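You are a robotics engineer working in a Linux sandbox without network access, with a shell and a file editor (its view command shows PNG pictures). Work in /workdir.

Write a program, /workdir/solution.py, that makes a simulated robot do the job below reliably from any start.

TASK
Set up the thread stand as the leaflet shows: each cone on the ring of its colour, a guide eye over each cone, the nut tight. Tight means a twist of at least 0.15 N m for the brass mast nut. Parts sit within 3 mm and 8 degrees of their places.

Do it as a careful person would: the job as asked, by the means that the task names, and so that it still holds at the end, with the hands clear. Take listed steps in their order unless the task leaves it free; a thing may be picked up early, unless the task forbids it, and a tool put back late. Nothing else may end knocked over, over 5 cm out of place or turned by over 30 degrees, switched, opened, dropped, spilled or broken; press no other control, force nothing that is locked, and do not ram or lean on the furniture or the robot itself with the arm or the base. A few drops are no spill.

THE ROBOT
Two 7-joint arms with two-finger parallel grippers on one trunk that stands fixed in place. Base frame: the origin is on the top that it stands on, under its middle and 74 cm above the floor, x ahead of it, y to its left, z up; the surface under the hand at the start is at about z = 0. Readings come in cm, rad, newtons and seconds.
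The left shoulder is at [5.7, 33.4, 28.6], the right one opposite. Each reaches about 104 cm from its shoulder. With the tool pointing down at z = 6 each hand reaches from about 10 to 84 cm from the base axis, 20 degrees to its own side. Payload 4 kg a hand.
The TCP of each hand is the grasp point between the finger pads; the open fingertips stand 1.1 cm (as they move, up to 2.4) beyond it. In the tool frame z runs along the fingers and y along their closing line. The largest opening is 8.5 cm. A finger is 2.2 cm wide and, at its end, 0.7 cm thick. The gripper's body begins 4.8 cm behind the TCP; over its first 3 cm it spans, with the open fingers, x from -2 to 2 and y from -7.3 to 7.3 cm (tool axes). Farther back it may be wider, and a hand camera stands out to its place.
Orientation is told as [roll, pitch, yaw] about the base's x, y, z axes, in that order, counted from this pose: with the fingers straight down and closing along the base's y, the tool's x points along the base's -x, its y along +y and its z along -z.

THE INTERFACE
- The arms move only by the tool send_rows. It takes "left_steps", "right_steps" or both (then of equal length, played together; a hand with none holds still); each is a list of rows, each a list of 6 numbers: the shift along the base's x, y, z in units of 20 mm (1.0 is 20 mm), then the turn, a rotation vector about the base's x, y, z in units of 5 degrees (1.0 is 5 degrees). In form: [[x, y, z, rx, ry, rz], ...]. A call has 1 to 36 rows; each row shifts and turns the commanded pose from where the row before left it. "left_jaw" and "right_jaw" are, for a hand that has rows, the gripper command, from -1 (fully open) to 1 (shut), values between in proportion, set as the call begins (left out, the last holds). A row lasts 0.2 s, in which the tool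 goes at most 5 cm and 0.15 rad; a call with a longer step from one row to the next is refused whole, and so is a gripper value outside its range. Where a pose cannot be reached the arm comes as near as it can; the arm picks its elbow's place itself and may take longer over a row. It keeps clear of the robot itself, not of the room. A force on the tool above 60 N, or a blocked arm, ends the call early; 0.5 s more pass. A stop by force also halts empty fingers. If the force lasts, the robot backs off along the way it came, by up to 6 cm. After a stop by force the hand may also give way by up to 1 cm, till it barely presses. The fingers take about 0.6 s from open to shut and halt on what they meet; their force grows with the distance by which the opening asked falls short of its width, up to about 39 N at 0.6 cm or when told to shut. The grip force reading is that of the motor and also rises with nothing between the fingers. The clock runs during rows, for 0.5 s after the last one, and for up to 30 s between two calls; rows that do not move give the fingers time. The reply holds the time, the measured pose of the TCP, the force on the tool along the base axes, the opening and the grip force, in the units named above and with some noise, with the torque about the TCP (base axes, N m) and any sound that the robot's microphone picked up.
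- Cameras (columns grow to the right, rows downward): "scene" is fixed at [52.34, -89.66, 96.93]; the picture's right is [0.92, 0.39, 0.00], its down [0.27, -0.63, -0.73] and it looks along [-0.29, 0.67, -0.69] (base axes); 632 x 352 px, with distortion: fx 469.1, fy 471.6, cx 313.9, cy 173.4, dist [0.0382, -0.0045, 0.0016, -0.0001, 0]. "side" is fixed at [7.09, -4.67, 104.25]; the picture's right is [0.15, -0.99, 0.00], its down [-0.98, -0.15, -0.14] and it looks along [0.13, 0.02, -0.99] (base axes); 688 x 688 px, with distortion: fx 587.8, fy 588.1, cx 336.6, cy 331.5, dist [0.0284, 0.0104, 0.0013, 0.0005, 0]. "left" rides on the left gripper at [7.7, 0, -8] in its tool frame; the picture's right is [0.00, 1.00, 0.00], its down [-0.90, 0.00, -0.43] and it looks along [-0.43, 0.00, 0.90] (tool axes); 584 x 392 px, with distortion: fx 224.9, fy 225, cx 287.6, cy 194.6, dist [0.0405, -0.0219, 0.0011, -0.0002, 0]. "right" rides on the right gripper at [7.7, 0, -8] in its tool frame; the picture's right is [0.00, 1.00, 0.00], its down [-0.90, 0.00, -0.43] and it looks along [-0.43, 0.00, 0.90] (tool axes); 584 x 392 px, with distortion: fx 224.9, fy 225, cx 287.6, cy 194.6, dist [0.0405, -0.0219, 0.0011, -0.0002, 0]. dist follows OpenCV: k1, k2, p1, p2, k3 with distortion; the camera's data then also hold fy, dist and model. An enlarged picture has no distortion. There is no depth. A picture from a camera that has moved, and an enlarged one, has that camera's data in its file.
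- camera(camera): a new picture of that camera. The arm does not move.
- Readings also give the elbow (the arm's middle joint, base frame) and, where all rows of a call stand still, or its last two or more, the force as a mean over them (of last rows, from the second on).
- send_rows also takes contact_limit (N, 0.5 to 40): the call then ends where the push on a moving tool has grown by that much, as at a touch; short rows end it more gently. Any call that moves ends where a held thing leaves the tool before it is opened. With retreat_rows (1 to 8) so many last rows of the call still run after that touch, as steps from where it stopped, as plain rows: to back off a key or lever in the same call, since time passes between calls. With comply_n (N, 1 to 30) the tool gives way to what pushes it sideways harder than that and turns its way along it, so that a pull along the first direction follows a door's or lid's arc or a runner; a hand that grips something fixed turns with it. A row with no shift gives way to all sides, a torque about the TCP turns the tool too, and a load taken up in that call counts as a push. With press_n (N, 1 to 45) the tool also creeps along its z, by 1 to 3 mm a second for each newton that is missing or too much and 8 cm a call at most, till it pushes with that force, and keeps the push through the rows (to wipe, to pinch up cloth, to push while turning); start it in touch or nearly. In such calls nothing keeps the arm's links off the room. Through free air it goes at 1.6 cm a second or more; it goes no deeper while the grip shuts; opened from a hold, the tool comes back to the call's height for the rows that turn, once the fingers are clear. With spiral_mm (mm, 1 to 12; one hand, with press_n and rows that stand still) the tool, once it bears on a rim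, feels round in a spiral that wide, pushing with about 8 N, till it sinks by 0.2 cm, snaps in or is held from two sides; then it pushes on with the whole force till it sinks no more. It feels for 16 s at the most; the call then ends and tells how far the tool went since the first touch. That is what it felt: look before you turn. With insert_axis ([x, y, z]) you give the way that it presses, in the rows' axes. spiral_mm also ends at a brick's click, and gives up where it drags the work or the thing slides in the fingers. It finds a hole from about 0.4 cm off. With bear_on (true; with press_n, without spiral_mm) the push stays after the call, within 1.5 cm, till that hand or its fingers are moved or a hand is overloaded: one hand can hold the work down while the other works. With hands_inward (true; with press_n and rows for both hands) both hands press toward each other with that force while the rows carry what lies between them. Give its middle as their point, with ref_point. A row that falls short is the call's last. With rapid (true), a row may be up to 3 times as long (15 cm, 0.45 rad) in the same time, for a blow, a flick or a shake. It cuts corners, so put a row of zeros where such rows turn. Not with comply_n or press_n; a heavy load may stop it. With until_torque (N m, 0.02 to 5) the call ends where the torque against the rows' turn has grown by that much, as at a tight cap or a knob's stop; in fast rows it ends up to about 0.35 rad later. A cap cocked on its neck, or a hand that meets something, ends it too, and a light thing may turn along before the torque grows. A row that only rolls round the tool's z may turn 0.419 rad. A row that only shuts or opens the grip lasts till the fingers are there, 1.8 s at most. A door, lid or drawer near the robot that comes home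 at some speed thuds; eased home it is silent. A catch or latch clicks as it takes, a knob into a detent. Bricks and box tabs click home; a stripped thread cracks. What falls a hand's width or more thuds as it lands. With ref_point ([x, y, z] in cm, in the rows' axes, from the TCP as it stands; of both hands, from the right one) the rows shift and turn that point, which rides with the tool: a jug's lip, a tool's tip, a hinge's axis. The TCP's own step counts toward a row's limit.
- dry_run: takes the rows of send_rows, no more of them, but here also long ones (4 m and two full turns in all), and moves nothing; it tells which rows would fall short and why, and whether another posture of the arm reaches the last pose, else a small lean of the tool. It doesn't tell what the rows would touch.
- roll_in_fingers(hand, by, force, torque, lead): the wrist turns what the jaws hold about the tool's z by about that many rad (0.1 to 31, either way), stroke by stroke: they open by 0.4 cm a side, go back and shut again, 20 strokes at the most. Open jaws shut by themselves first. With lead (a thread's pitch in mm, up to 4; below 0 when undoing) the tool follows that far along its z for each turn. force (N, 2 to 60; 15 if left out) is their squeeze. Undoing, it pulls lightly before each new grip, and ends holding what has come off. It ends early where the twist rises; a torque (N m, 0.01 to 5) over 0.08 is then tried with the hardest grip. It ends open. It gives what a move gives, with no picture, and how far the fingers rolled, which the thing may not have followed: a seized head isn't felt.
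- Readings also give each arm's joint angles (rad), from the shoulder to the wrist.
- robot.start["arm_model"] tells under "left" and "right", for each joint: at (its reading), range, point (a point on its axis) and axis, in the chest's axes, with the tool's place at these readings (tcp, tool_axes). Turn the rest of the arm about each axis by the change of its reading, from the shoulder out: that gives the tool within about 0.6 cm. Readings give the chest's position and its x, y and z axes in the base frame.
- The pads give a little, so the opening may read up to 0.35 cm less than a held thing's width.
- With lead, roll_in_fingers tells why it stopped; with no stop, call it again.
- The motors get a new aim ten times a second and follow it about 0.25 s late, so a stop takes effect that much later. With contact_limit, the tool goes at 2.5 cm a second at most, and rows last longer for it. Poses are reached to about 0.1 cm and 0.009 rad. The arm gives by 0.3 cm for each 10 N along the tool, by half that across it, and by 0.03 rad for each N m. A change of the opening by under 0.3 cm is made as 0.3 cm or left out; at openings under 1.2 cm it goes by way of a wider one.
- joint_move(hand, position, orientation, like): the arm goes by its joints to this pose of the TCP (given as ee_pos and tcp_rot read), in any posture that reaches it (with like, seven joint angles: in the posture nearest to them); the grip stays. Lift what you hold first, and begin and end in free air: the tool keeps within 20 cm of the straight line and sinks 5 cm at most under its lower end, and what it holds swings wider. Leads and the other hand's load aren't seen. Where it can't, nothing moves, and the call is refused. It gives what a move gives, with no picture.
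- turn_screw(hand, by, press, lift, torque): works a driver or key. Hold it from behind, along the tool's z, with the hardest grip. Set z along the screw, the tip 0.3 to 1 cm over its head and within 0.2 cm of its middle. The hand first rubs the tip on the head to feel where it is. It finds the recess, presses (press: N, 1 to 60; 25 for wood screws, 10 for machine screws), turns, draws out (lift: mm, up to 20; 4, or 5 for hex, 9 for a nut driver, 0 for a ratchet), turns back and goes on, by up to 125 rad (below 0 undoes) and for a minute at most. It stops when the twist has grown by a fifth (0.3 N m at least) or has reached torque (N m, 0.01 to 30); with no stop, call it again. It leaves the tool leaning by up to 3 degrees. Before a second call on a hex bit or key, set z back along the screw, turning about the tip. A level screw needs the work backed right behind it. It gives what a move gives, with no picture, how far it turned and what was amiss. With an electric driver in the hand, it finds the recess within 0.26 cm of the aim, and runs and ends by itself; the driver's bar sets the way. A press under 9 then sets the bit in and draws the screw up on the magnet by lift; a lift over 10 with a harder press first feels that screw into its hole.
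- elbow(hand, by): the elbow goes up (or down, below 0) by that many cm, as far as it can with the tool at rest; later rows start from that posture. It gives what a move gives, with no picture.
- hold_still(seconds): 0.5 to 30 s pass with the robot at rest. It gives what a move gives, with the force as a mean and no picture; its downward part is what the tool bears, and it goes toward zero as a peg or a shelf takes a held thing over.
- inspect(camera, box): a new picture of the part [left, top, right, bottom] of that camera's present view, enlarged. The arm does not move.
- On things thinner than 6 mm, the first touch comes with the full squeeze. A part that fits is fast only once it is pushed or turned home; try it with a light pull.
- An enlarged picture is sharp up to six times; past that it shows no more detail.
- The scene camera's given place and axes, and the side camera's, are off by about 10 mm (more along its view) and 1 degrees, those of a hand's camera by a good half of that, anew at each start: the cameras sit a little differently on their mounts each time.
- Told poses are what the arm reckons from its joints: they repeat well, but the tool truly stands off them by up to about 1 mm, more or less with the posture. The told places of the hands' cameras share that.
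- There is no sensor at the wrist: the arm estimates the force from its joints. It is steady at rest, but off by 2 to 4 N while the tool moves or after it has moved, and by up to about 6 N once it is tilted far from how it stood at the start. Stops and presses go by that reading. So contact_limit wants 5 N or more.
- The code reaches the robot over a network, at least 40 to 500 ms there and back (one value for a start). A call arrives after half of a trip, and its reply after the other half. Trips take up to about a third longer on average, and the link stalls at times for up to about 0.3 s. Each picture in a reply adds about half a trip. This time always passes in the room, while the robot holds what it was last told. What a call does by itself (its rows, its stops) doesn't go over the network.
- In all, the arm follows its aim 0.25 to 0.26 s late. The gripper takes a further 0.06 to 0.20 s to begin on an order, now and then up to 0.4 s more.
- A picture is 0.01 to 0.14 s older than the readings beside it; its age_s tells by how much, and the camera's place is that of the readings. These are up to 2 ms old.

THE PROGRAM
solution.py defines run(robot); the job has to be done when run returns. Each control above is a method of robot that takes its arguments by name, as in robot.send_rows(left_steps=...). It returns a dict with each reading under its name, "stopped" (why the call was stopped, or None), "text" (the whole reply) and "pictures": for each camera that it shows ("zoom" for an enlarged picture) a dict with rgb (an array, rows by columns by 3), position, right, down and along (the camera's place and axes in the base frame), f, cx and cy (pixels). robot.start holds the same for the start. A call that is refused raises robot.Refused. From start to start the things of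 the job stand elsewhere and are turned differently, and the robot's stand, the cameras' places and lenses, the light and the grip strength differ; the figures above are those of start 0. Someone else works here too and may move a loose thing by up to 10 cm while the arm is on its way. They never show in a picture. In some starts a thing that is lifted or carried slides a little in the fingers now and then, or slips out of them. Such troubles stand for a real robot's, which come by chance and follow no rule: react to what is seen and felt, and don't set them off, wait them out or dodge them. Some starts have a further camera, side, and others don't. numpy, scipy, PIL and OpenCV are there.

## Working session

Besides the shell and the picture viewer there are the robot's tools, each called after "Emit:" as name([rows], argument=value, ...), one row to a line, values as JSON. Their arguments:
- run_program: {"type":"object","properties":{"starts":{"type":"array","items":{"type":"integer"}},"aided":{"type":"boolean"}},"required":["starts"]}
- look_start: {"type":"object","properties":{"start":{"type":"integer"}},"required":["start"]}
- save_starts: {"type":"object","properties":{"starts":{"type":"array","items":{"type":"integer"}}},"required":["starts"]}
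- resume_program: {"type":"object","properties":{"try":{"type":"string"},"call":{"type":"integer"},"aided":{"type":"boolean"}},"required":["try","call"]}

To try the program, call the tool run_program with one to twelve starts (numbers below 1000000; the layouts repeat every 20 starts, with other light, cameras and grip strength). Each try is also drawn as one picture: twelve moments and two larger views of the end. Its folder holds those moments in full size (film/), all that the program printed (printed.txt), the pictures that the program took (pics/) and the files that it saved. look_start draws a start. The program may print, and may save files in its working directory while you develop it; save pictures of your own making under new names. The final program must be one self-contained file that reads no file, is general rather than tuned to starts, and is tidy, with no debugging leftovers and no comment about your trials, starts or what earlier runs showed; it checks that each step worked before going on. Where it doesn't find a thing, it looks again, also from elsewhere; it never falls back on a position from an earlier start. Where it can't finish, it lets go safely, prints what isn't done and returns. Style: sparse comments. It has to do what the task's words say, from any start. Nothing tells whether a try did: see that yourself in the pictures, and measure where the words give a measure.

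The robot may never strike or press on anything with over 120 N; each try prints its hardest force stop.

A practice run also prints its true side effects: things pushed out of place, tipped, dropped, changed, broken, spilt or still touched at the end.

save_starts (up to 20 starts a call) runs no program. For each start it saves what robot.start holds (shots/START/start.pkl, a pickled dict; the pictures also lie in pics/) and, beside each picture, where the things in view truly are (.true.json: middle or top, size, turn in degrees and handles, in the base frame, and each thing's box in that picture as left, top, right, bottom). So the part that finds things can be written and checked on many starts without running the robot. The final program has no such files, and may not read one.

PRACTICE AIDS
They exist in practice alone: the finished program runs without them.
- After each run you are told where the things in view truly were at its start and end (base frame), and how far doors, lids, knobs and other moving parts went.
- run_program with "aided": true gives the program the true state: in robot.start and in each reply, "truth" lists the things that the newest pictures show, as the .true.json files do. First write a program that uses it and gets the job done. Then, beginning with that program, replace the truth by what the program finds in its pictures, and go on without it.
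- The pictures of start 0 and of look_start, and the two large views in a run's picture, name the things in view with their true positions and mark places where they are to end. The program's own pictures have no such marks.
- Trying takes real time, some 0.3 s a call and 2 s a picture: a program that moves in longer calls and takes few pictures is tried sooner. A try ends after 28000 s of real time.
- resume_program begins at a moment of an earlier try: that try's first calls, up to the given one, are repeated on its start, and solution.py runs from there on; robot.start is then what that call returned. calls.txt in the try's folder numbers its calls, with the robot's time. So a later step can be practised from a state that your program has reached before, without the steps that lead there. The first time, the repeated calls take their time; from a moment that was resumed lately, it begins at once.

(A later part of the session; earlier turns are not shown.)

View /tmp/m_scene0.png

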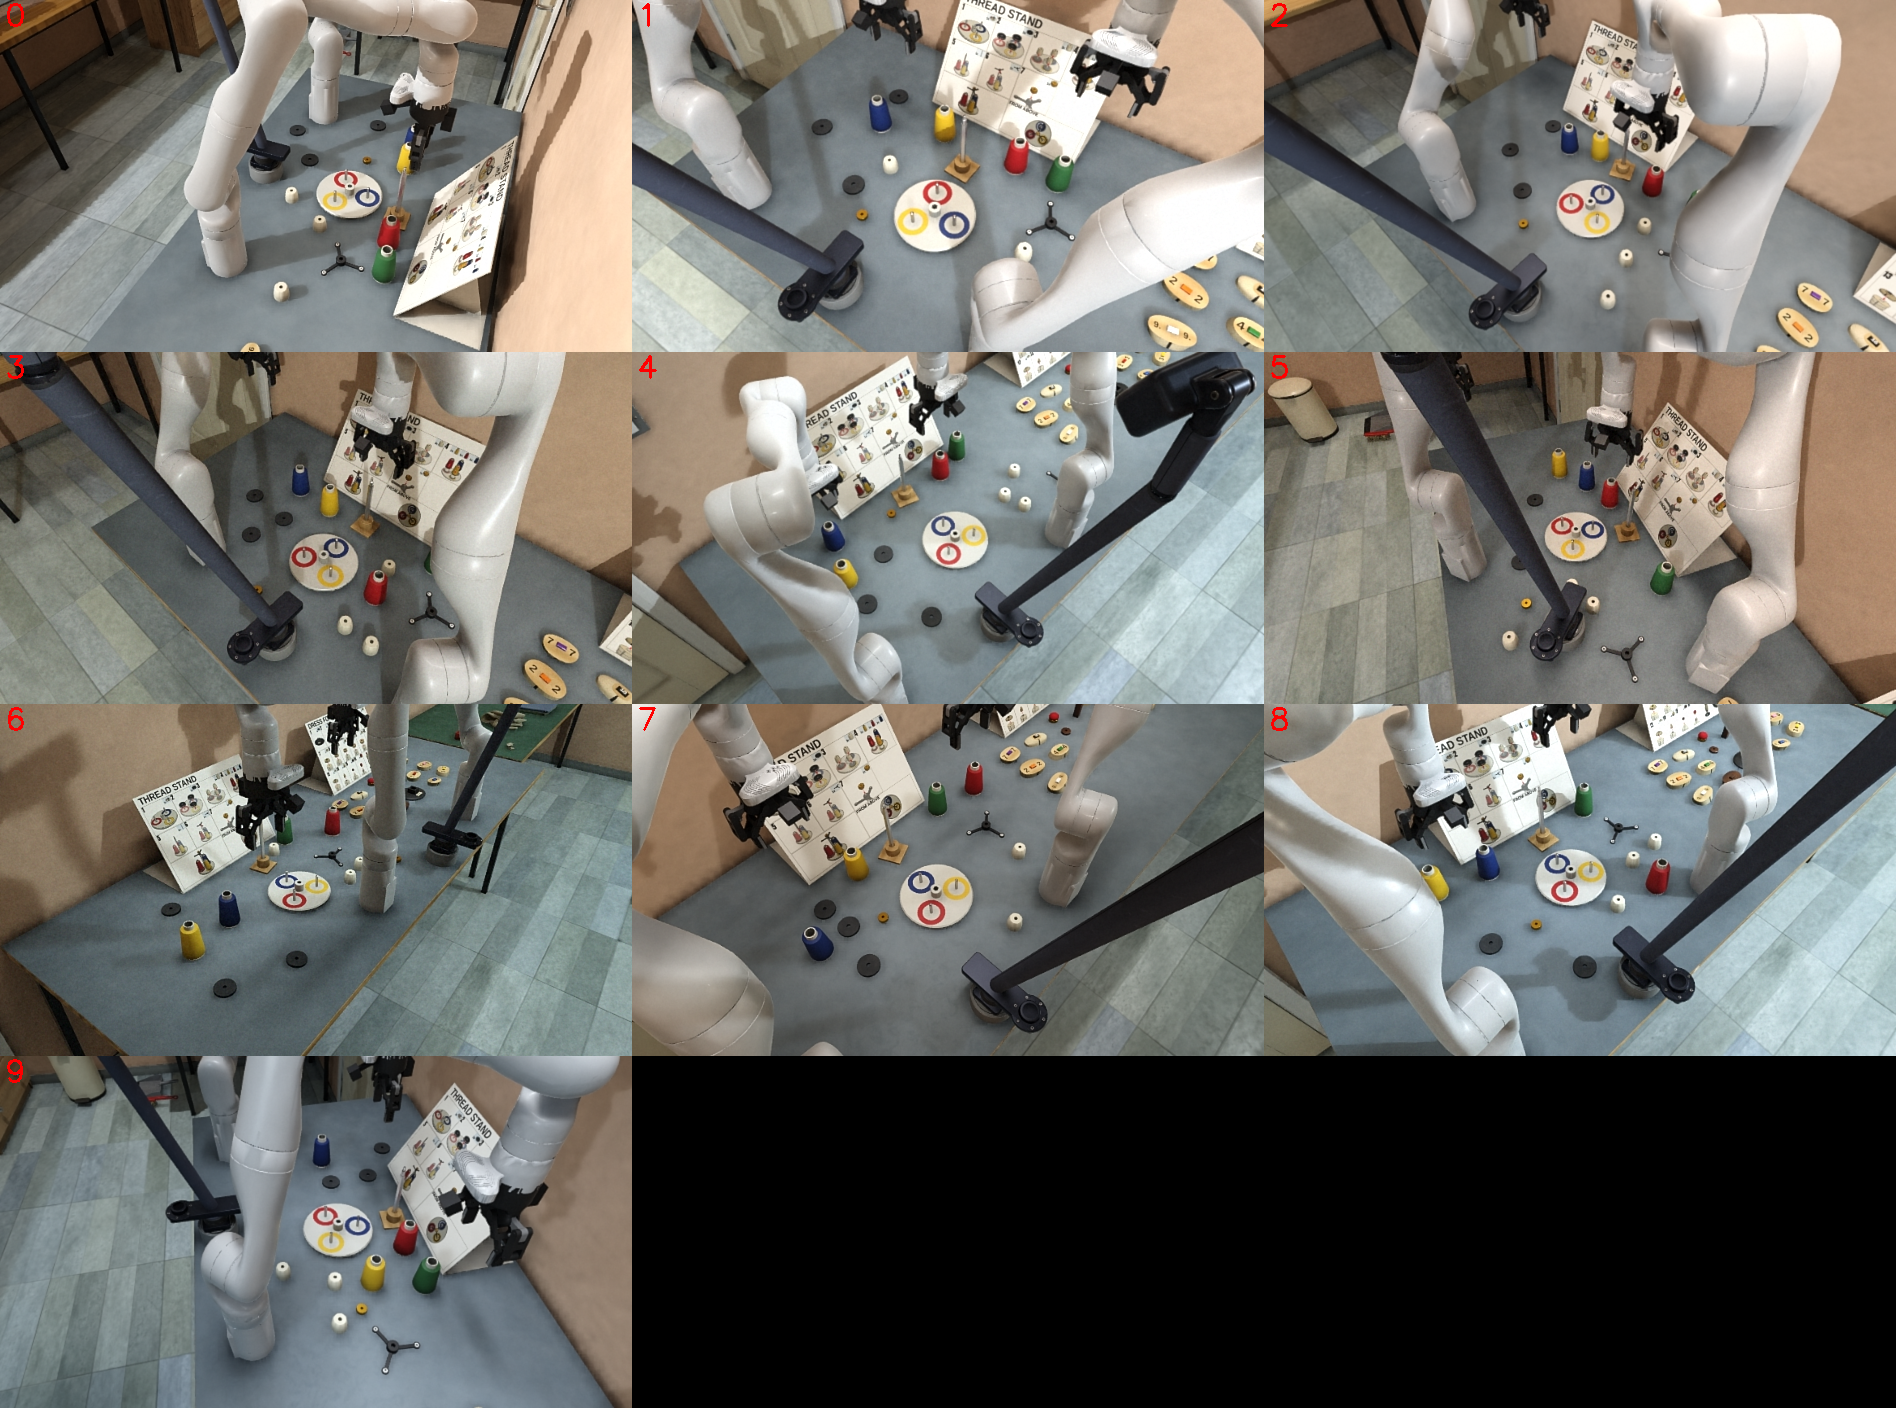

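View /tmp/m_side0.png

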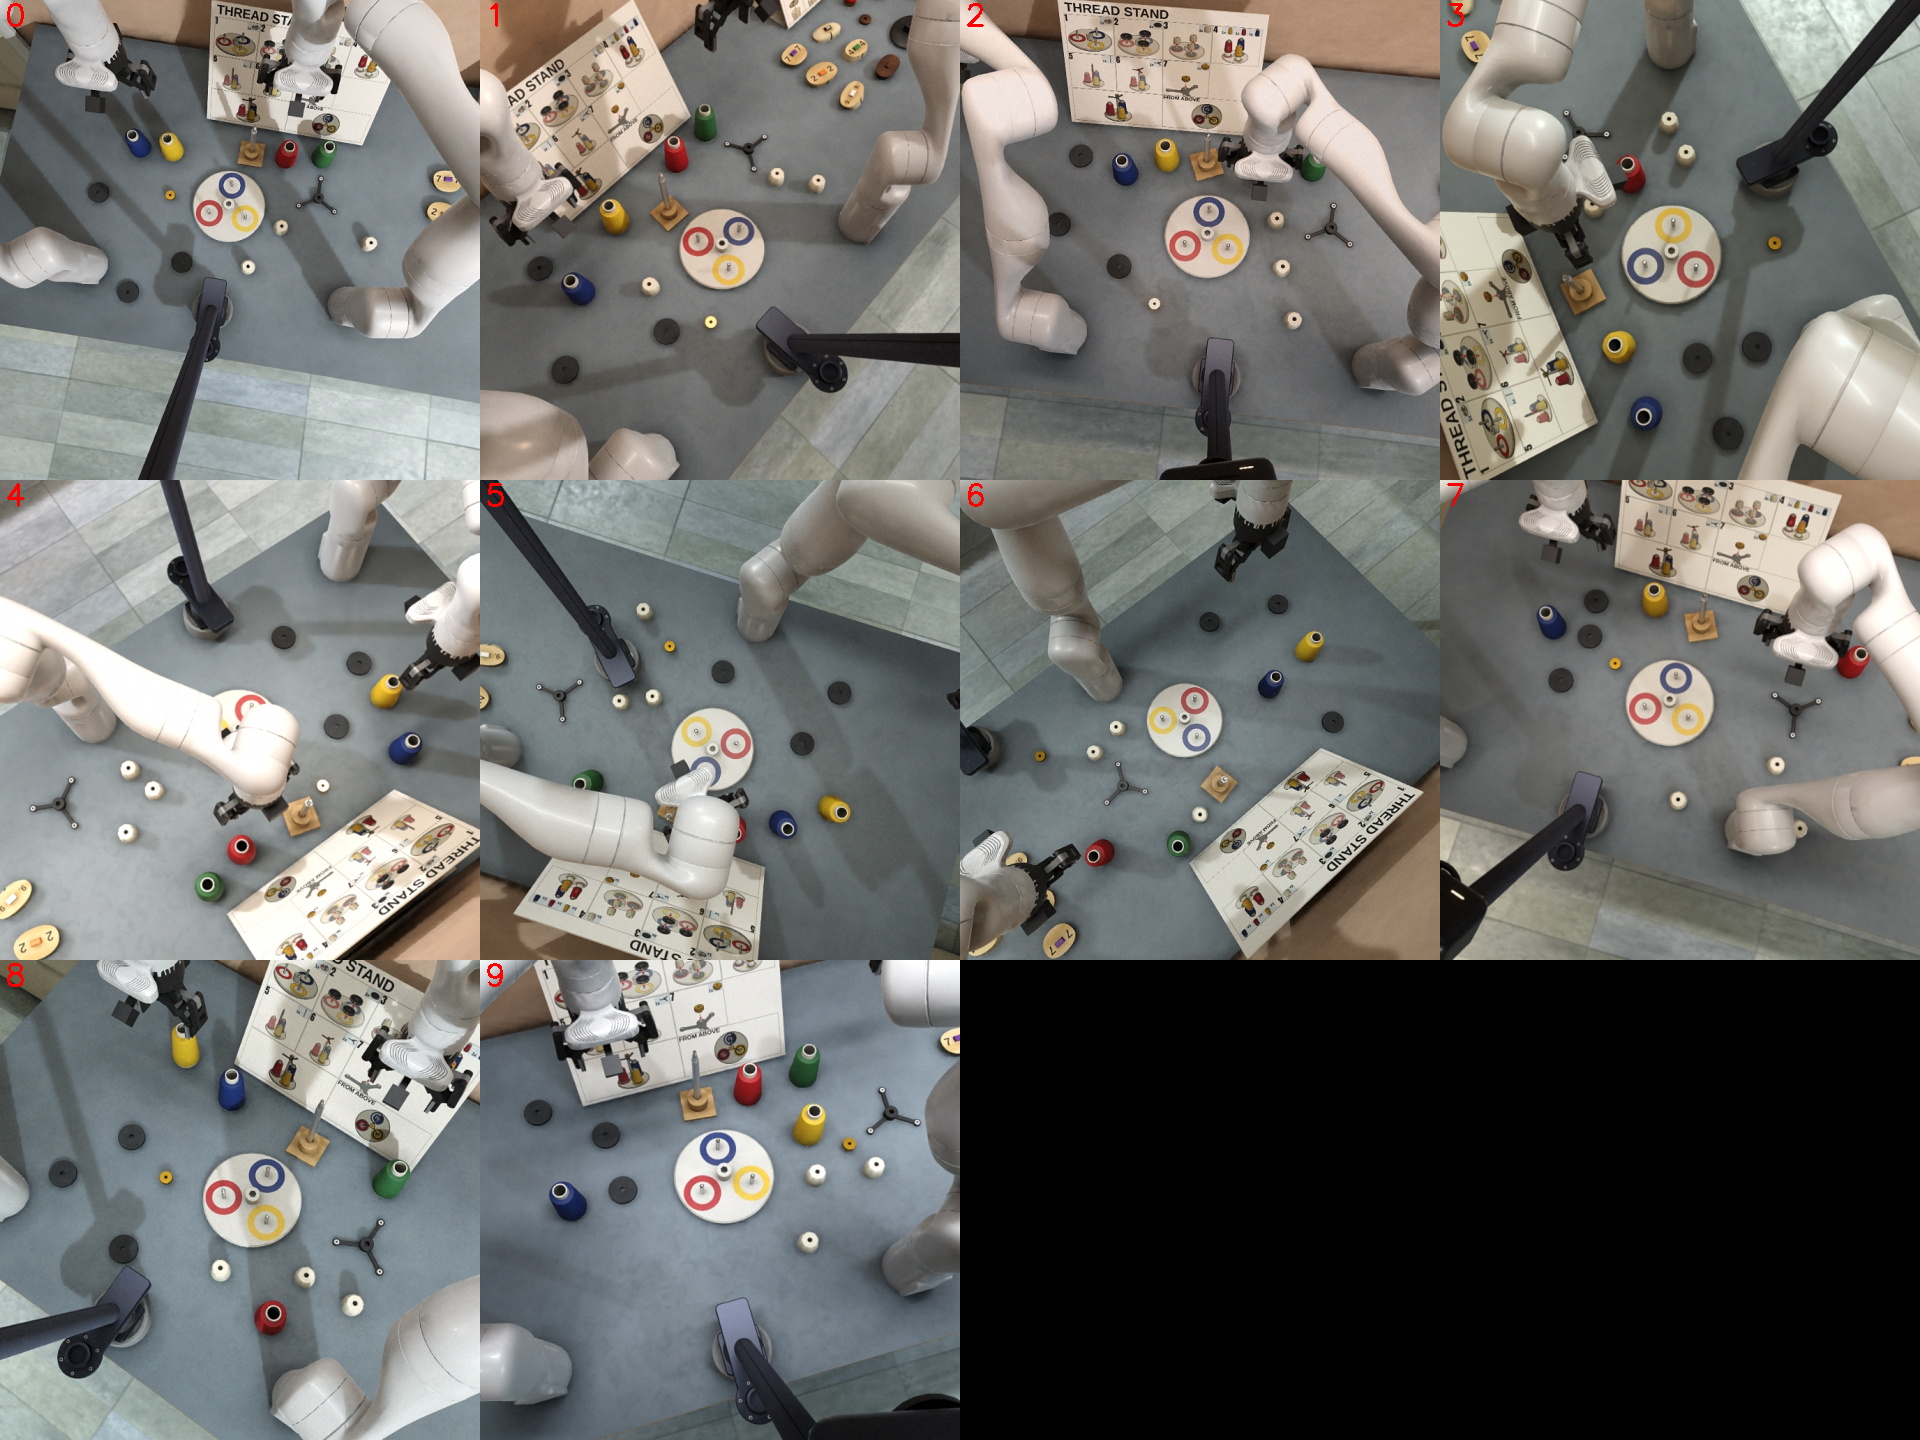

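View /tmp/m_side1.png

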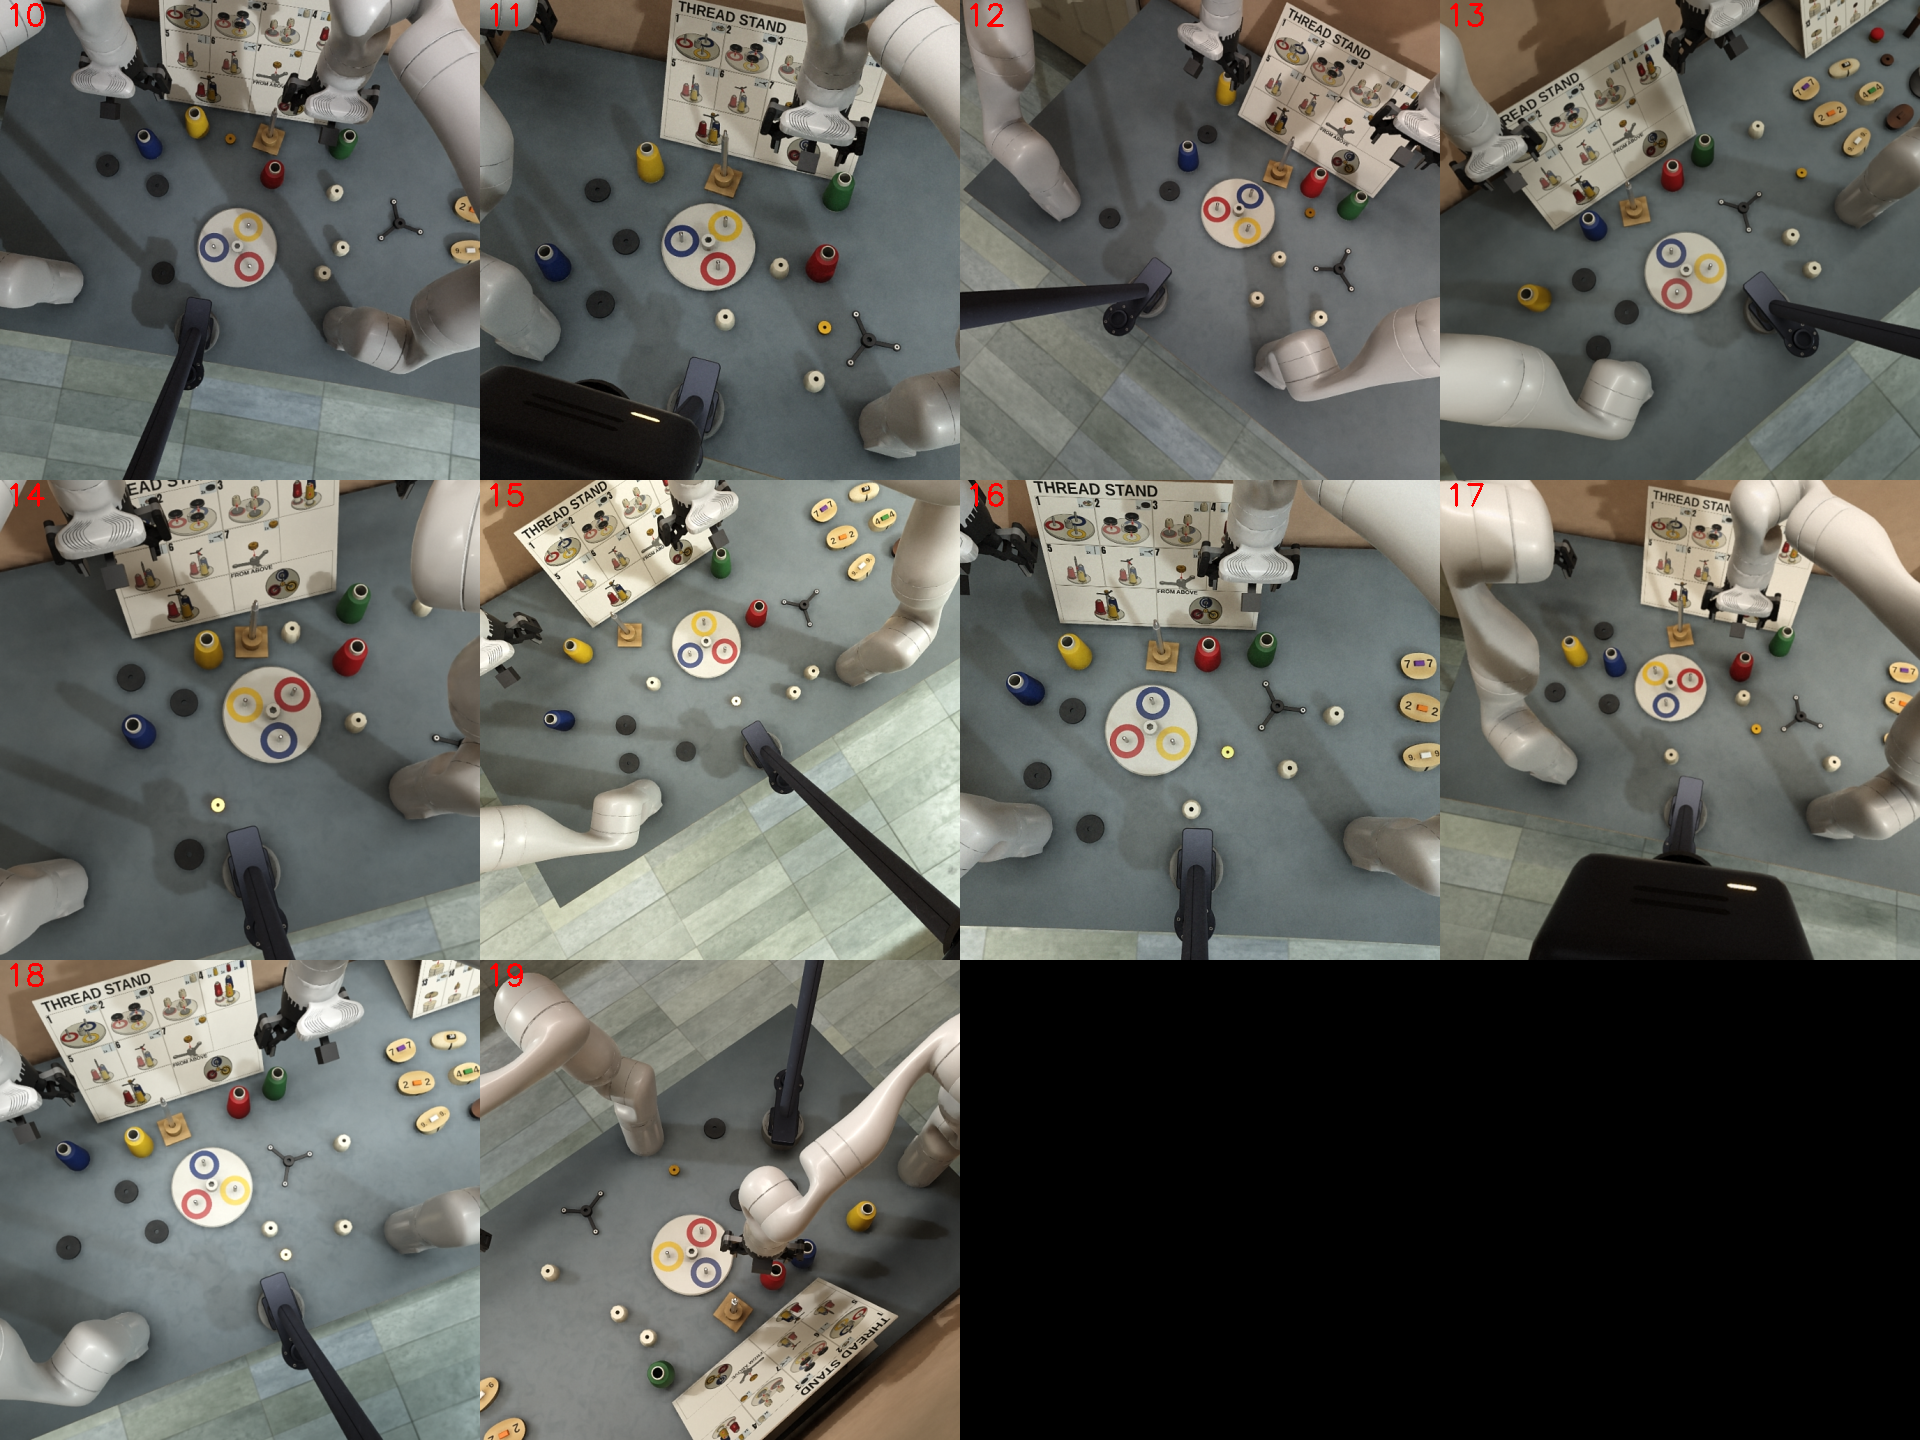

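```bash
cd /workdir; cat > /tmp/sum.py <<'E'
import json,glob,pickle
for s in range(20):
    d=pickle.load(open(f'shots/{s}/start.pkl','rb'))
    T={}
    for f in glob.glob(f'shots/{s}/pics/*.true.json'):
        for t in json.load(open(f))['things']:
            T[(t['name'],tuple(t['centre']))]=t
    def g(n,y=False): return ' '.join('(%d,%d%s)'%(round(t['centre'][0]),round(t['centre'][1]),',%d'%t['yaw'] if y else '') for k,t in sorted(T.items()) if k[0]==n)
    print(s,'L',[round(v) for v in d['left_ee_pos']],'R',[round(v) for v in d['right_ee_pos']],'base',g('thread stand base',1),'leaf',g('leaflet',1),'mast',g('stand mast',1),'guide',g('thread guide',1),'nut',g('brass mast nut'),'W',g('felt washer'),'H',g('cone holder'),'r',g('red thread cone'),'y',g('yellow thread cone'),'b',g('blue thread cone'),'g',g('green thread cone'), 'side' in d['pictures'])
E
python3 /tmp/sum.py
cat > solution.py <<'E'
import numpy as np
from scipy.spatial.transform import Rotation as Rot
def run(robot):
    st=robot.start
    r=robot.inspect(camera='side',box=[395,0,665,210])
    r=robot.inspect(camera='side',box=[95,10,395,260])
    r=robot.inspect(camera='side',box=[120,10,270,130])
    r=robot.inspect(camera='side',box=[250,10,400,130])
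    r=robot.inspect(camera='side',box=[120,100,270,220])
    r=robot.inspect(camera='side',box=[250,100,400,220])
    print(r['text'])
E
```

```text
0 L [40, 23, 32] R [45, -10, 31] base (26,0,-90) leaf (58,-11,-91) mast (41,-4,-91) guide (34,-22,-91) nut (27,16) W (1,22) (10,10) (25,35) H (12,-7) (22,-36) (23,-14) r (42,-12) y (39,17) b (38,26) g (43,-22) True
1 L [43, 16, 27] R [45, -31, 33] base (25,-7,178) leaf (64,-7,-91) mast (39,-5,-93) guide (38,-30,-65) nut (15,6) W (21,14) (30,33) (51,23) H (19,-34) (27,-29) (30,10) r (47,-16) y (46,4) b (40,20) g (48,-27) True
2 L [54, 51, 26] R [37, -3, 29] base (30,5,-88) leaf (64,18,-89) mast (47,7,-67) guide (34,-23,146) nut (14,15) W (21,24) (29,38) (46,36) H (14,-15) (25,-12) (35,-10) r (47,-4) y (47,16) b (42,25) g (48,-17) True
3 L [46, 51, 29] R [38, 1, 29] base (24,6,-89) leaf (58,7,-91) mast (42,6,-87) guide (32,-23,-55) nut (6,13) W (18,28) (28,26) (29,39) H (13,-18) (13,-10) (34,-8) r (25,-10) y (40,18) b (40,30) g (43,-17) True
4 L [42, 19, 29] R [42, -18, 29] base (26,-9,-94) leaf (64,-11,-90) mast (47,-9,-106) guide (18,-48,-87) nut (45,-2) W (13,11) (28,21) (36,8) H (20,-32) (26,-31) (30,-40) r (46,-23) y (37,21) b (49,16) g (48,-32) True
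5 L [39, 54, 30] R [37, 4, 25] base (28,10,-134) leaf (48,-13,-135) mast (36,-3,-145) guide (2,-16,-110) nut (2,12) W (13,20) (30,42) (36,29) H (-8,10) (9,-4) (11,3) r (45,6) y (52,28) b (50,16) g (22,-18) True
6 L [17, 66, 35] R [37, 5, 31] base (26,43,-97) leaf  mast (44,39,-79) guide (30,22,-54) nut (11,10) W (10,65) (18,82) (50,71) H (17,29) (19,21) (46,31) r (38,8) y (32,78) b (34,64) g (48,23) True
7 L [45, 11, 32] R [35, -30, 35] base (27,-10,-89) leaf (63,-11,-91) mast (46,-12,-65) guide (34,-35,-22) nut (32,3) W (26,14) (37,11) (45,12) H (8,-18) (9,-43) (20,-35) r (46,-46) y (48,-1) b (37,19) g (48,-32) True
8 L [42, 18, 25] R [50, -20, 28] base (31,-7,-88) leaf (63,-9,-92) mast (47,-10,-88) guide (35,-28,27) nut (26,9) W (10,8) (15,26) (29,20) H (16,-10) (24,-23) (24,-33) r (14,-22) y (50,22) b (47,8) g (48,-27) True
9 L [45, 8, 28] R [47, -38, 32] base (32,-6,-94) leaf (63,-4,-89) mast (48,-5,-95) guide (37,-41,-95) nut (31,-31) W (34,13) (46,14) (54,26) H (15,-17) (25,-33) (27,-22) r (47,-15) y (36,-24) b (33,23) g (48,-27) True
10 L [43, 17, 29] R [43, -17, 33] base (20,-6,10) leaf (63,-4,-90) mast (48,-10,-101) guide (33,-43,-72) nut (46,0) W (12,10) (32,15) (35,28) H (17,-27) (24,-30) (37,-27) r (38,-12) y (48,8) b (41,18) g (48,-27) True
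11 L [54, 47, 25] R [37, -8, 34] base (31,6,5) leaf (62,2,-91) mast (46,7,-96) guide (20,-29,-177) nut (21,-20) W (14,23) (28,22) (38,32) H (10,-19) (17,-1) (30,-9) r (32,-16) y (45,22) b (19,34) g (48,-17) True
12 L [44, 13, 27] R [48, -26, 31] base (30,-5,-90) leaf (64,-9,-89) mast (46,-7,-72) guide (35,-33,-85) nut (41,-20) W (10,20) (25,13) (44,15) H (15,-21) (20,-35) (26,-20) r (48,-16) y (57,18) b (34,14) g (48,-27) True
13 L [48, 26, 28] R [44, -14, 32] base (18,9,-90) leaf (54,6,-91) mast (37,10,-115) guide (23,-11,-55) nut (20,-28) W (16,34) (19,25) (30,28) H (1,-14) (10,-16) (35,-27) r (37,-2) y (33,39) b (38,20) g (38,-12) True
14 L [45, 7, 35] R [47, -39, 33] base (27,-11,88) leaf (58,-10,-90) mast (42,-11,-103) guide (10,-45,91) nut (12,3) W (5,10) (33,4) (40,13) H (21,-26) (40,-46) (41,-19) r (33,-28) y (41,-2) b (29,14) g (43,-32) True
15 L [43, 33, 32] R [45, -9, 32] base (32,-3,5) leaf (63,1,-87) mast (45,14,-122) guide (26,-30,76) nut (15,-1) W (10,17) (16,32) (25,27) H (8,-15) (11,-22) (30,15) r (31,-18) y (48,27) b (34,41) g (48,-17) True
16 L [45, 31, 32] R [46, -6, 27] base (26,10,-91) leaf (58,10,-90) mast (42,9,-93) guide (33,-15,-65) nut (22,-6) W (6,21) (16,32) (30,27) H (11,1) (19,-18) (30,-27) r (42,-1) y (41,26) b (33,35) g (43,-12) True
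17 L [44, 39, 26] R [38, -3, 29] base (31,10,89) leaf (63,1,-92) mast (47,10,-70) guide (31,-24,-73) nut (24,-14) W (24,24) (24,39) (44,31) H (13,6) (19,-33) (32,-9) r (39,-8) y (35,36) b (34,25) g (48,-17) True
18 L [47, 28, 31] R [43, -16, 33] base (30,5,-90) leaf (64,4,-91) mast (47,9,-88) guide (31,-13,-59) nut (10,-5) W (25,20) (28,40) (36,24) H (12,-20) (17,-4) (30,-27) r (47,-7) y (45,17) b (47,32) g (48,-17) True
19 L [37, -3, 28] R [43, -56, 33] base (33,-18,-46) leaf (57,4,-44) mast (45,-7,-30) guide (27,-43,-56) nut (14,-25) W (1,-16) (15,2) (19,-8) H (42,-49) (49,-32) (53,-25) r (36,1) y (20,20) b (31,7) g (60,-20) True
```

Emit:
run_program(starts=[2])

```text
start 2: the program ran to its end; ended at 3 s after 6 calls; force stops 0; side effects: none; picture: runs/002_start2/film.png
truly, at the start (base frame, cm): thread stand base middle [30.1, 5.0, 2.7], turned -88.0 degrees; felt washer middle [45.7, 35.7, 0.4], turned 75.0 degrees; cone holder middle [13.7, -15.2, 1.7], turned 23.0 degrees; felt washer middle [29.2, 38.3, 0.4], turned -8.0 degrees; cone holder middle [35.1, -9.8, 1.7], turned -175.0 degrees; felt washer middle [21.3, 23.5, 0.4], turned 7.0 degrees; cone holder middle [24.6, -11.9, 1.7], turned -143.0 degrees; blue thread cone middle [42.4, 24.8, 5.0], turned 100.0 degrees; red thread cone middle [46.8, -3.8, 5.0], turned -113.0 degrees; yellow thread cone middle [46.8, 16.0, 5.0], turned 92.0 degrees; stand mast middle [46.8, 7.0, 10.1], turned -67.0 degrees; thread guide middle [34.1, -23.2, 0.8], turned 146.0 degrees; brass mast nut middle [13.9, 14.7, 0.7], turned 135.0 degrees; green thread cone middle [48.0, -17.0, 5.0], turned 90.0 degrees; mast block middle [46.8, 7.0, 1.8], turned -67.0 degrees; leaflet middle [63.9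, 18.3, 13.3], turned -89.0 degrees
truly, at the end (base frame, cm): thread stand base middle [30.1, 5.0, 2.7], turned -88.0 degrees; felt washer middle [45.7, 35.7, 0.4], turned 75.0 degrees; cone holder middle [13.7, -15.2, 1.7], turned 23.0 degrees; felt washer middle [29.2, 38.3, 0.4], turned -8.0 degrees; cone holder middle [35.1, -9.8, 1.7], turned -175.0 degrees; felt washer middle [21.3, 23.5, 0.4], turned 7.0 degrees; cone holder middle [24.6, -11.9, 1.7], turned -143.0 degrees; blue thread cone middle [42.4, 24.8, 5.0], turned 100.0 degrees; red thread cone middle [46.8, -3.8, 5.0], turned -113.0 degrees; yellow thread cone middle [46.8, 16.0, 5.0], turned 92.0 degrees; stand mast middle [46.8, 7.0, 10.1], turned -67.0 degrees; thread guide middle [34.1, -23.2, 0.8], turned 146.0 degrees; brass mast nut middle [13.9, 14.7, 0.7], turned 135.0 degrees; green thread cone middle [48.0, -17.0, 5.0], turned 90.0 degrees; mast block middle [46.8, 7.0, 1.8], turned -67.0 degrees; leaflet middle [63.9, 18.3, 13.3], turned -89.0 degrees
4.59 times; it has an f, cx and cy of its own
```

```bash
cd /workdir; ls -R runs/002_start2; cat runs/002_start2/calls.txt; cat runs/002_start2/pics/002*.json; python3 - <<'E'
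import cv2,glob
for f in sorted(glob.glob('runs/002_start2/pics/*zoom*.png')): print(f,cv2.imread(f).shape)
E
```

```text
runs/002_start2:
calls.txt
film
film.png
pics
printed.txt
solution.py

runs/002_start2/film:
00_0s.png
01_0s.png
02_0s.png
03_0s.png
04_0s.png
05_0s.png
06_3s.png
07_3s.png
08_3s.png
09_3s.png
10_3s.png
11_3s.png

runs/002_start2/pics:
000_left.json
000_left.png
000_right.json
000_right.png
000_scene.json
000_scene.png
000_side.json
000_side.png
001_zoom.json
001_zoom.png
002_zoom.json
002_zoom.png
003_zoom.json
003_zoom.png
004_zoom.json
004_zoom.png
005_zoom.json
005_zoom.png
006_zoom.json
006_zoom.png
1 0.2 s inspect
2 0.8 s inspect
3 1.2 s inspect
4 1.6 s inspect
5 2.1 s inspect
6 2.6 s inspect
{"position": [-2.93, 4.13, 142.31], "right": [0.1092, -0.994, 0.0], "down": [-0.9672, -0.1062, -0.2309], "along": [0.2295, 0.0252, -0.973], "f": 2152.9, "cx": 553.8, "cy": 793.8, "age_s": 0.027}runs/002_start2/pics/001_zoom.png (688, 688, 3)
runs/002_start2/pics/002_zoom.png (688, 688, 3)
runs/002_start2/pics/003_zoom.png (688, 688, 3)
runs/002_start2/pics/004_zoom.png (688, 688, 3)
runs/002_start2/pics/005_zoom.png (688, 688, 3)
runs/002_start2/pics/006_zoom.png (688, 688, 3)
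```

View /workdir/runs/002_start2/pics/002_zoom.png

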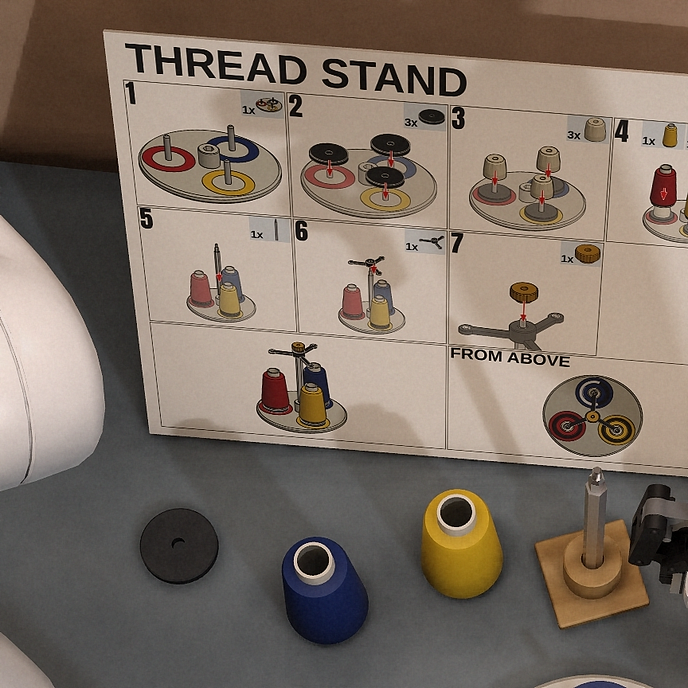

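```bash
cd /workdir; python3 - <<'E'
import cv2,numpy as np
a=[cv2.imread(f'runs/002_start2/pics/00{i}_zoom.png') for i in (3,4,5,6)]
cv2.imwrite('/tmp/a.png',np.vstack([np.hstack(a[:2]),np.hstack(a[2:])]))
E
```

```text
(no output)
```

View /tmp/a.png

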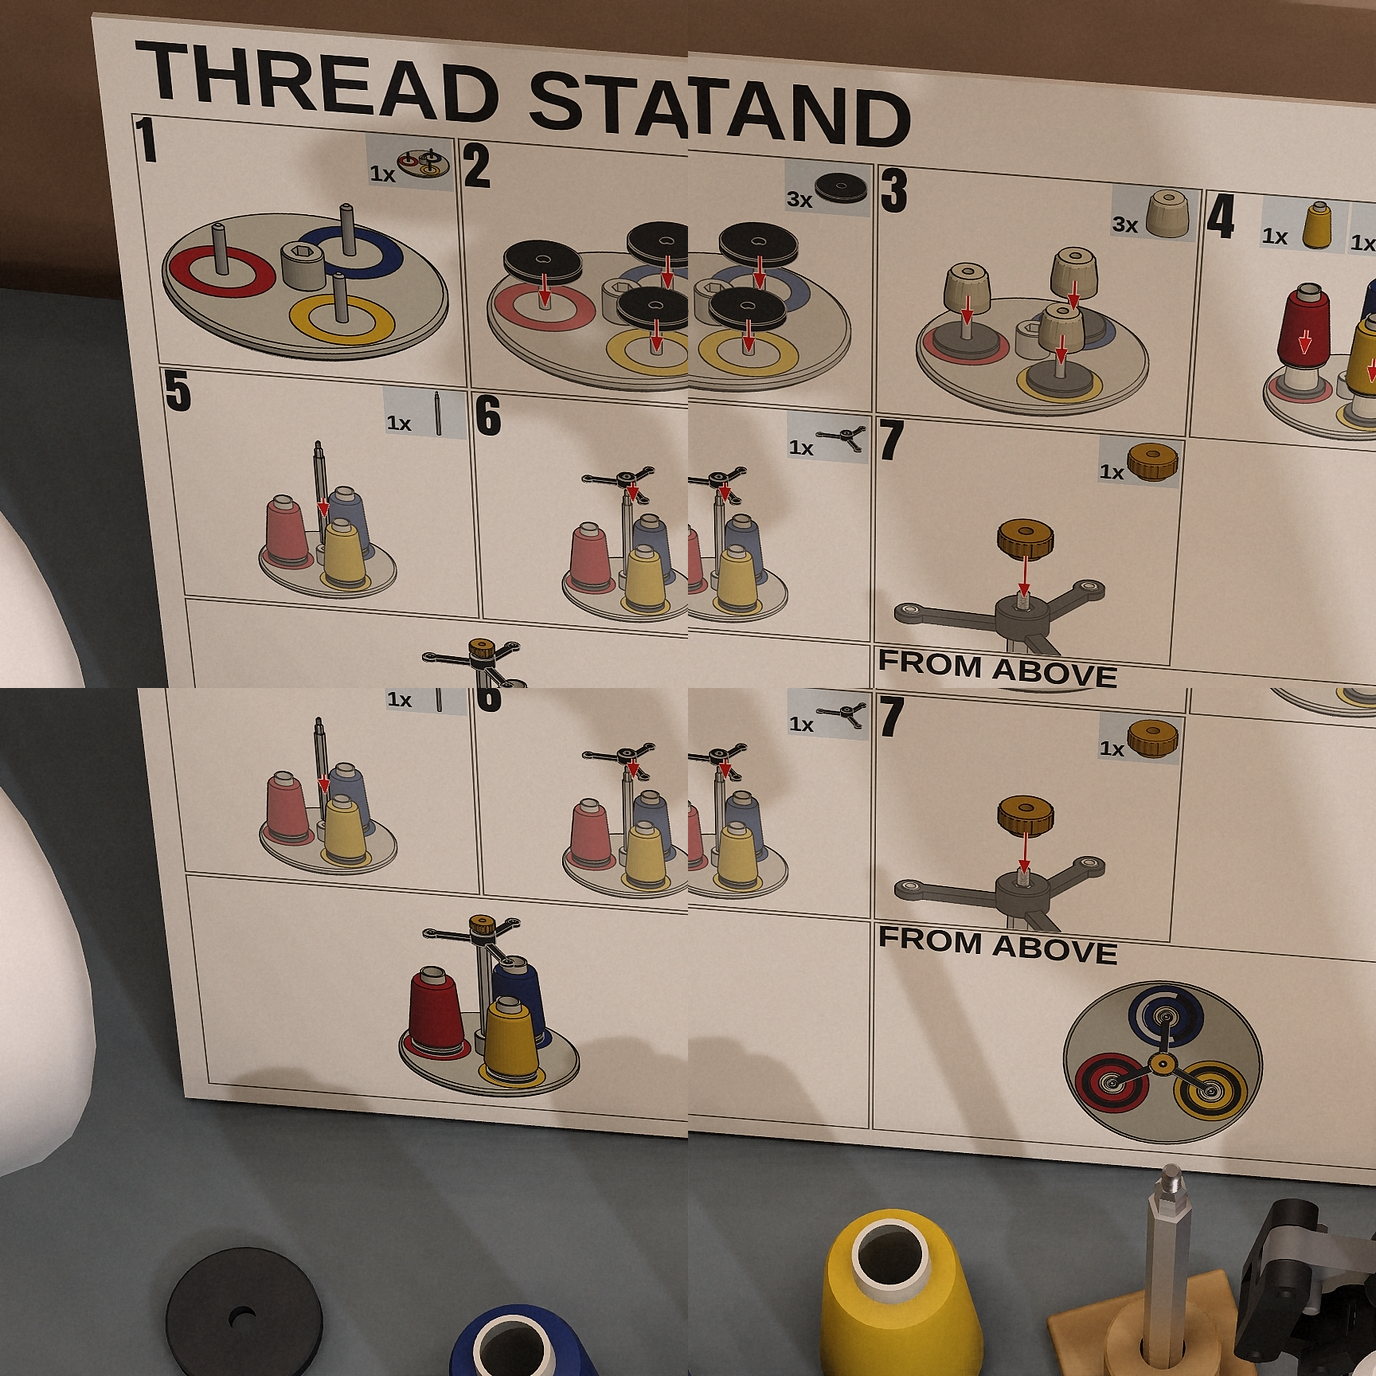

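```bash
cd /workdir; mkdir -p dev; cat > dev/exlib.py <<'E'
import numpy as np, time, pickle
from scipy.spatial.transform import Rotation as Rot
R0=np.diag([-1.,1,-1])
def rot(rpy): return Rot.from_euler('xyz',rpy).as_matrix()@R0
def ypr(yaw,pitch=0,roll=0): return rot(np.radians([roll,pitch,yaw]))
class X:
    def __init__(s,robot):
        s.r=robot; s.st=robot.start; s.log=[]
    def pose(s,h): return np.array(s.st[h+'_ee_pos'],float),rot(s.st[h+'_tcp_rot'])
    def up(s,r):
        if 'left_ee_pos' in r: s.st=r
        return r
    def go(s,h,p,R=None,step=3.,jaw=None,still=1,**kw):
        p0,R1=s.pose(h)
        if R is None: R=R1
        d=np.array(p,float)-p0; w=Rot.from_matrix(R@R1.T).as_rotvec()
        n=int(max(1,np.ceil(np.linalg.norm(d)/step),np.ceil(np.linalg.norm(w)/0.13)))
        rows=[list(d/n/2)+list(np.degrees(w)/n/5)]*n+[[0]*6]*still
        while rows:
            a={h+'_steps':rows[:36]}; rows=rows[36:]
            if jaw is not None: a[h+'_jaw']=jaw
            t=time.time()
            r=s.up(s.r.send_rows(**a,**kw))
            p1,R2=s.pose(h)
            print('go',h,np.round(p,2),'err',np.round(p1-p,2),np.round(Rot.from_matrix(R2@R.T).as_rotvec(),3),'stop',r['stopped'],'t',r['t'],'F',r[h+'_contact_force'],'open',r[h+'_opening'],'q',r[h+'_joint angles'],list(r['pictures']),'real %.1f'%(time.time()-t))
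            if r['stopped']: break
        return r
    def cam(s,h):
        p,R=s.pose(h)
        return p+R@[7.74,0,-8.0],R@np.array([[0,1,0],[-.9026,0,-.4305],[-.4305,0,.9026]]).T
    def zoom(s,h,P,z=6,tag=''):
        c,A=s.cam(h); q=A.T@(np.array(P,float)-c)
        u,v=287.6+224.9*q[0]/q[2],194.6+225*q[1]/q[2]
        w,hh=584/z/2,392/z/2
        u=min(max(u,w),584-w); v=min(max(v,hh),392-hh)
        t=time.time()
        r=s.r.inspect(camera=h,box=[int(u-w),int(v-hh),int(u+w),int(v+hh)])
        pic=dict(r['pictures']['zoom']); pic['tag']=tag; pic['pose']=s.pose(h); pic['hand']=h; pic['open']=s.st[h+'_opening']
        s.log.append(pic); print('zoom',tag,len(s.log)-1,pic['rgb'].shape,pic['f'],'real %.1f'%(time.time()-t))
        return pic
    def full(s,h,tag=''):
        r=s.r.camera(camera=h)
        pic=dict(r['pictures'][h]); pic['tag']=tag
        if h in('left','right'): pic['pose']=s.pose(h); pic['hand']=h; pic['open']=s.st[h+'_opening']
        s.log.append(pic); return pic
    def campos(s,h,c,R,**kw):
        return s.go(h,np.array(c,float)-R@[7.74,0,-8.0],R,**kw)
    def save(s): pickle.dump(s.log,open('log.pkl','wb'))
E
cat dev/exlib.py > solution.py; cat >> solution.py <<'E'
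def run(robot):
    x=X(robot)
    r=x.go('left',[35,40,32]); print(r['text']); print(r.keys())
    B=np.array([26.5,.2,0])
    for yaw in (0,60,-30):
        R=ypr(yaw); d=R@[1,0,0]
        x.campos('right',B+[0,0,36]+d*0,R)
        x.full('right','full%d'%yaw)
        x.zoom('right',B+[0,0,1],1.6,'base%d'%yaw)
    R=ypr(0)
    x.campos('right',B+[0,0,22],R)
    x.zoom('right',B+[0,0,3],4,'socket')
    x.zoom('right',B+[5.3,0,3],3,'pin')
    x.zoom('right',[41.3,-3.5,10],2,'mast')
    x.zoom('right',[41.3,-3.5,18],6,'masttop')
    x.campos('right',[41.3,-3.5,36],R)
    x.zoom('right',[41.3,-3.5,19],6,'mastabove')
    x.zoom('right',[41.5,-12.5,6],4,'cone')
    x.campos('right',[33.5,-22.5,36],R)
    x.campos('right',[33.5,-22.5,24],R)
    x.zoom('right',[33.5,-22.5,1],2.5,'guide')
    x.zoom('right',[33.5,-22.5,1],6,'guidehub')
    x.campos('right',[20,-16,20],R)
    x.zoom('right',[33.5,-22.5,1],3,'guideobl')
    x.zoom('right',[23,-13.9,2],5,'holder')
    x.zoom('right',[26.5,0.2,3],3,'baseobl')
    x.go('right',[35,-30,32])
    x.campos('left',[20,20,30],R)
    x.campos('left',[17,17,16],R)
    x.zoom('left',[26.9,15.7,1],6,'nutobl')
    x.zoom('left',[38.8,17.2,5],3,'coneobl')
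    x.campos('left',[24.8,34.6,30],R)
    x.zoom('left',[24.8,34.6,1],5,'washer')
    x.save()
E
```

```text
(no output)
```

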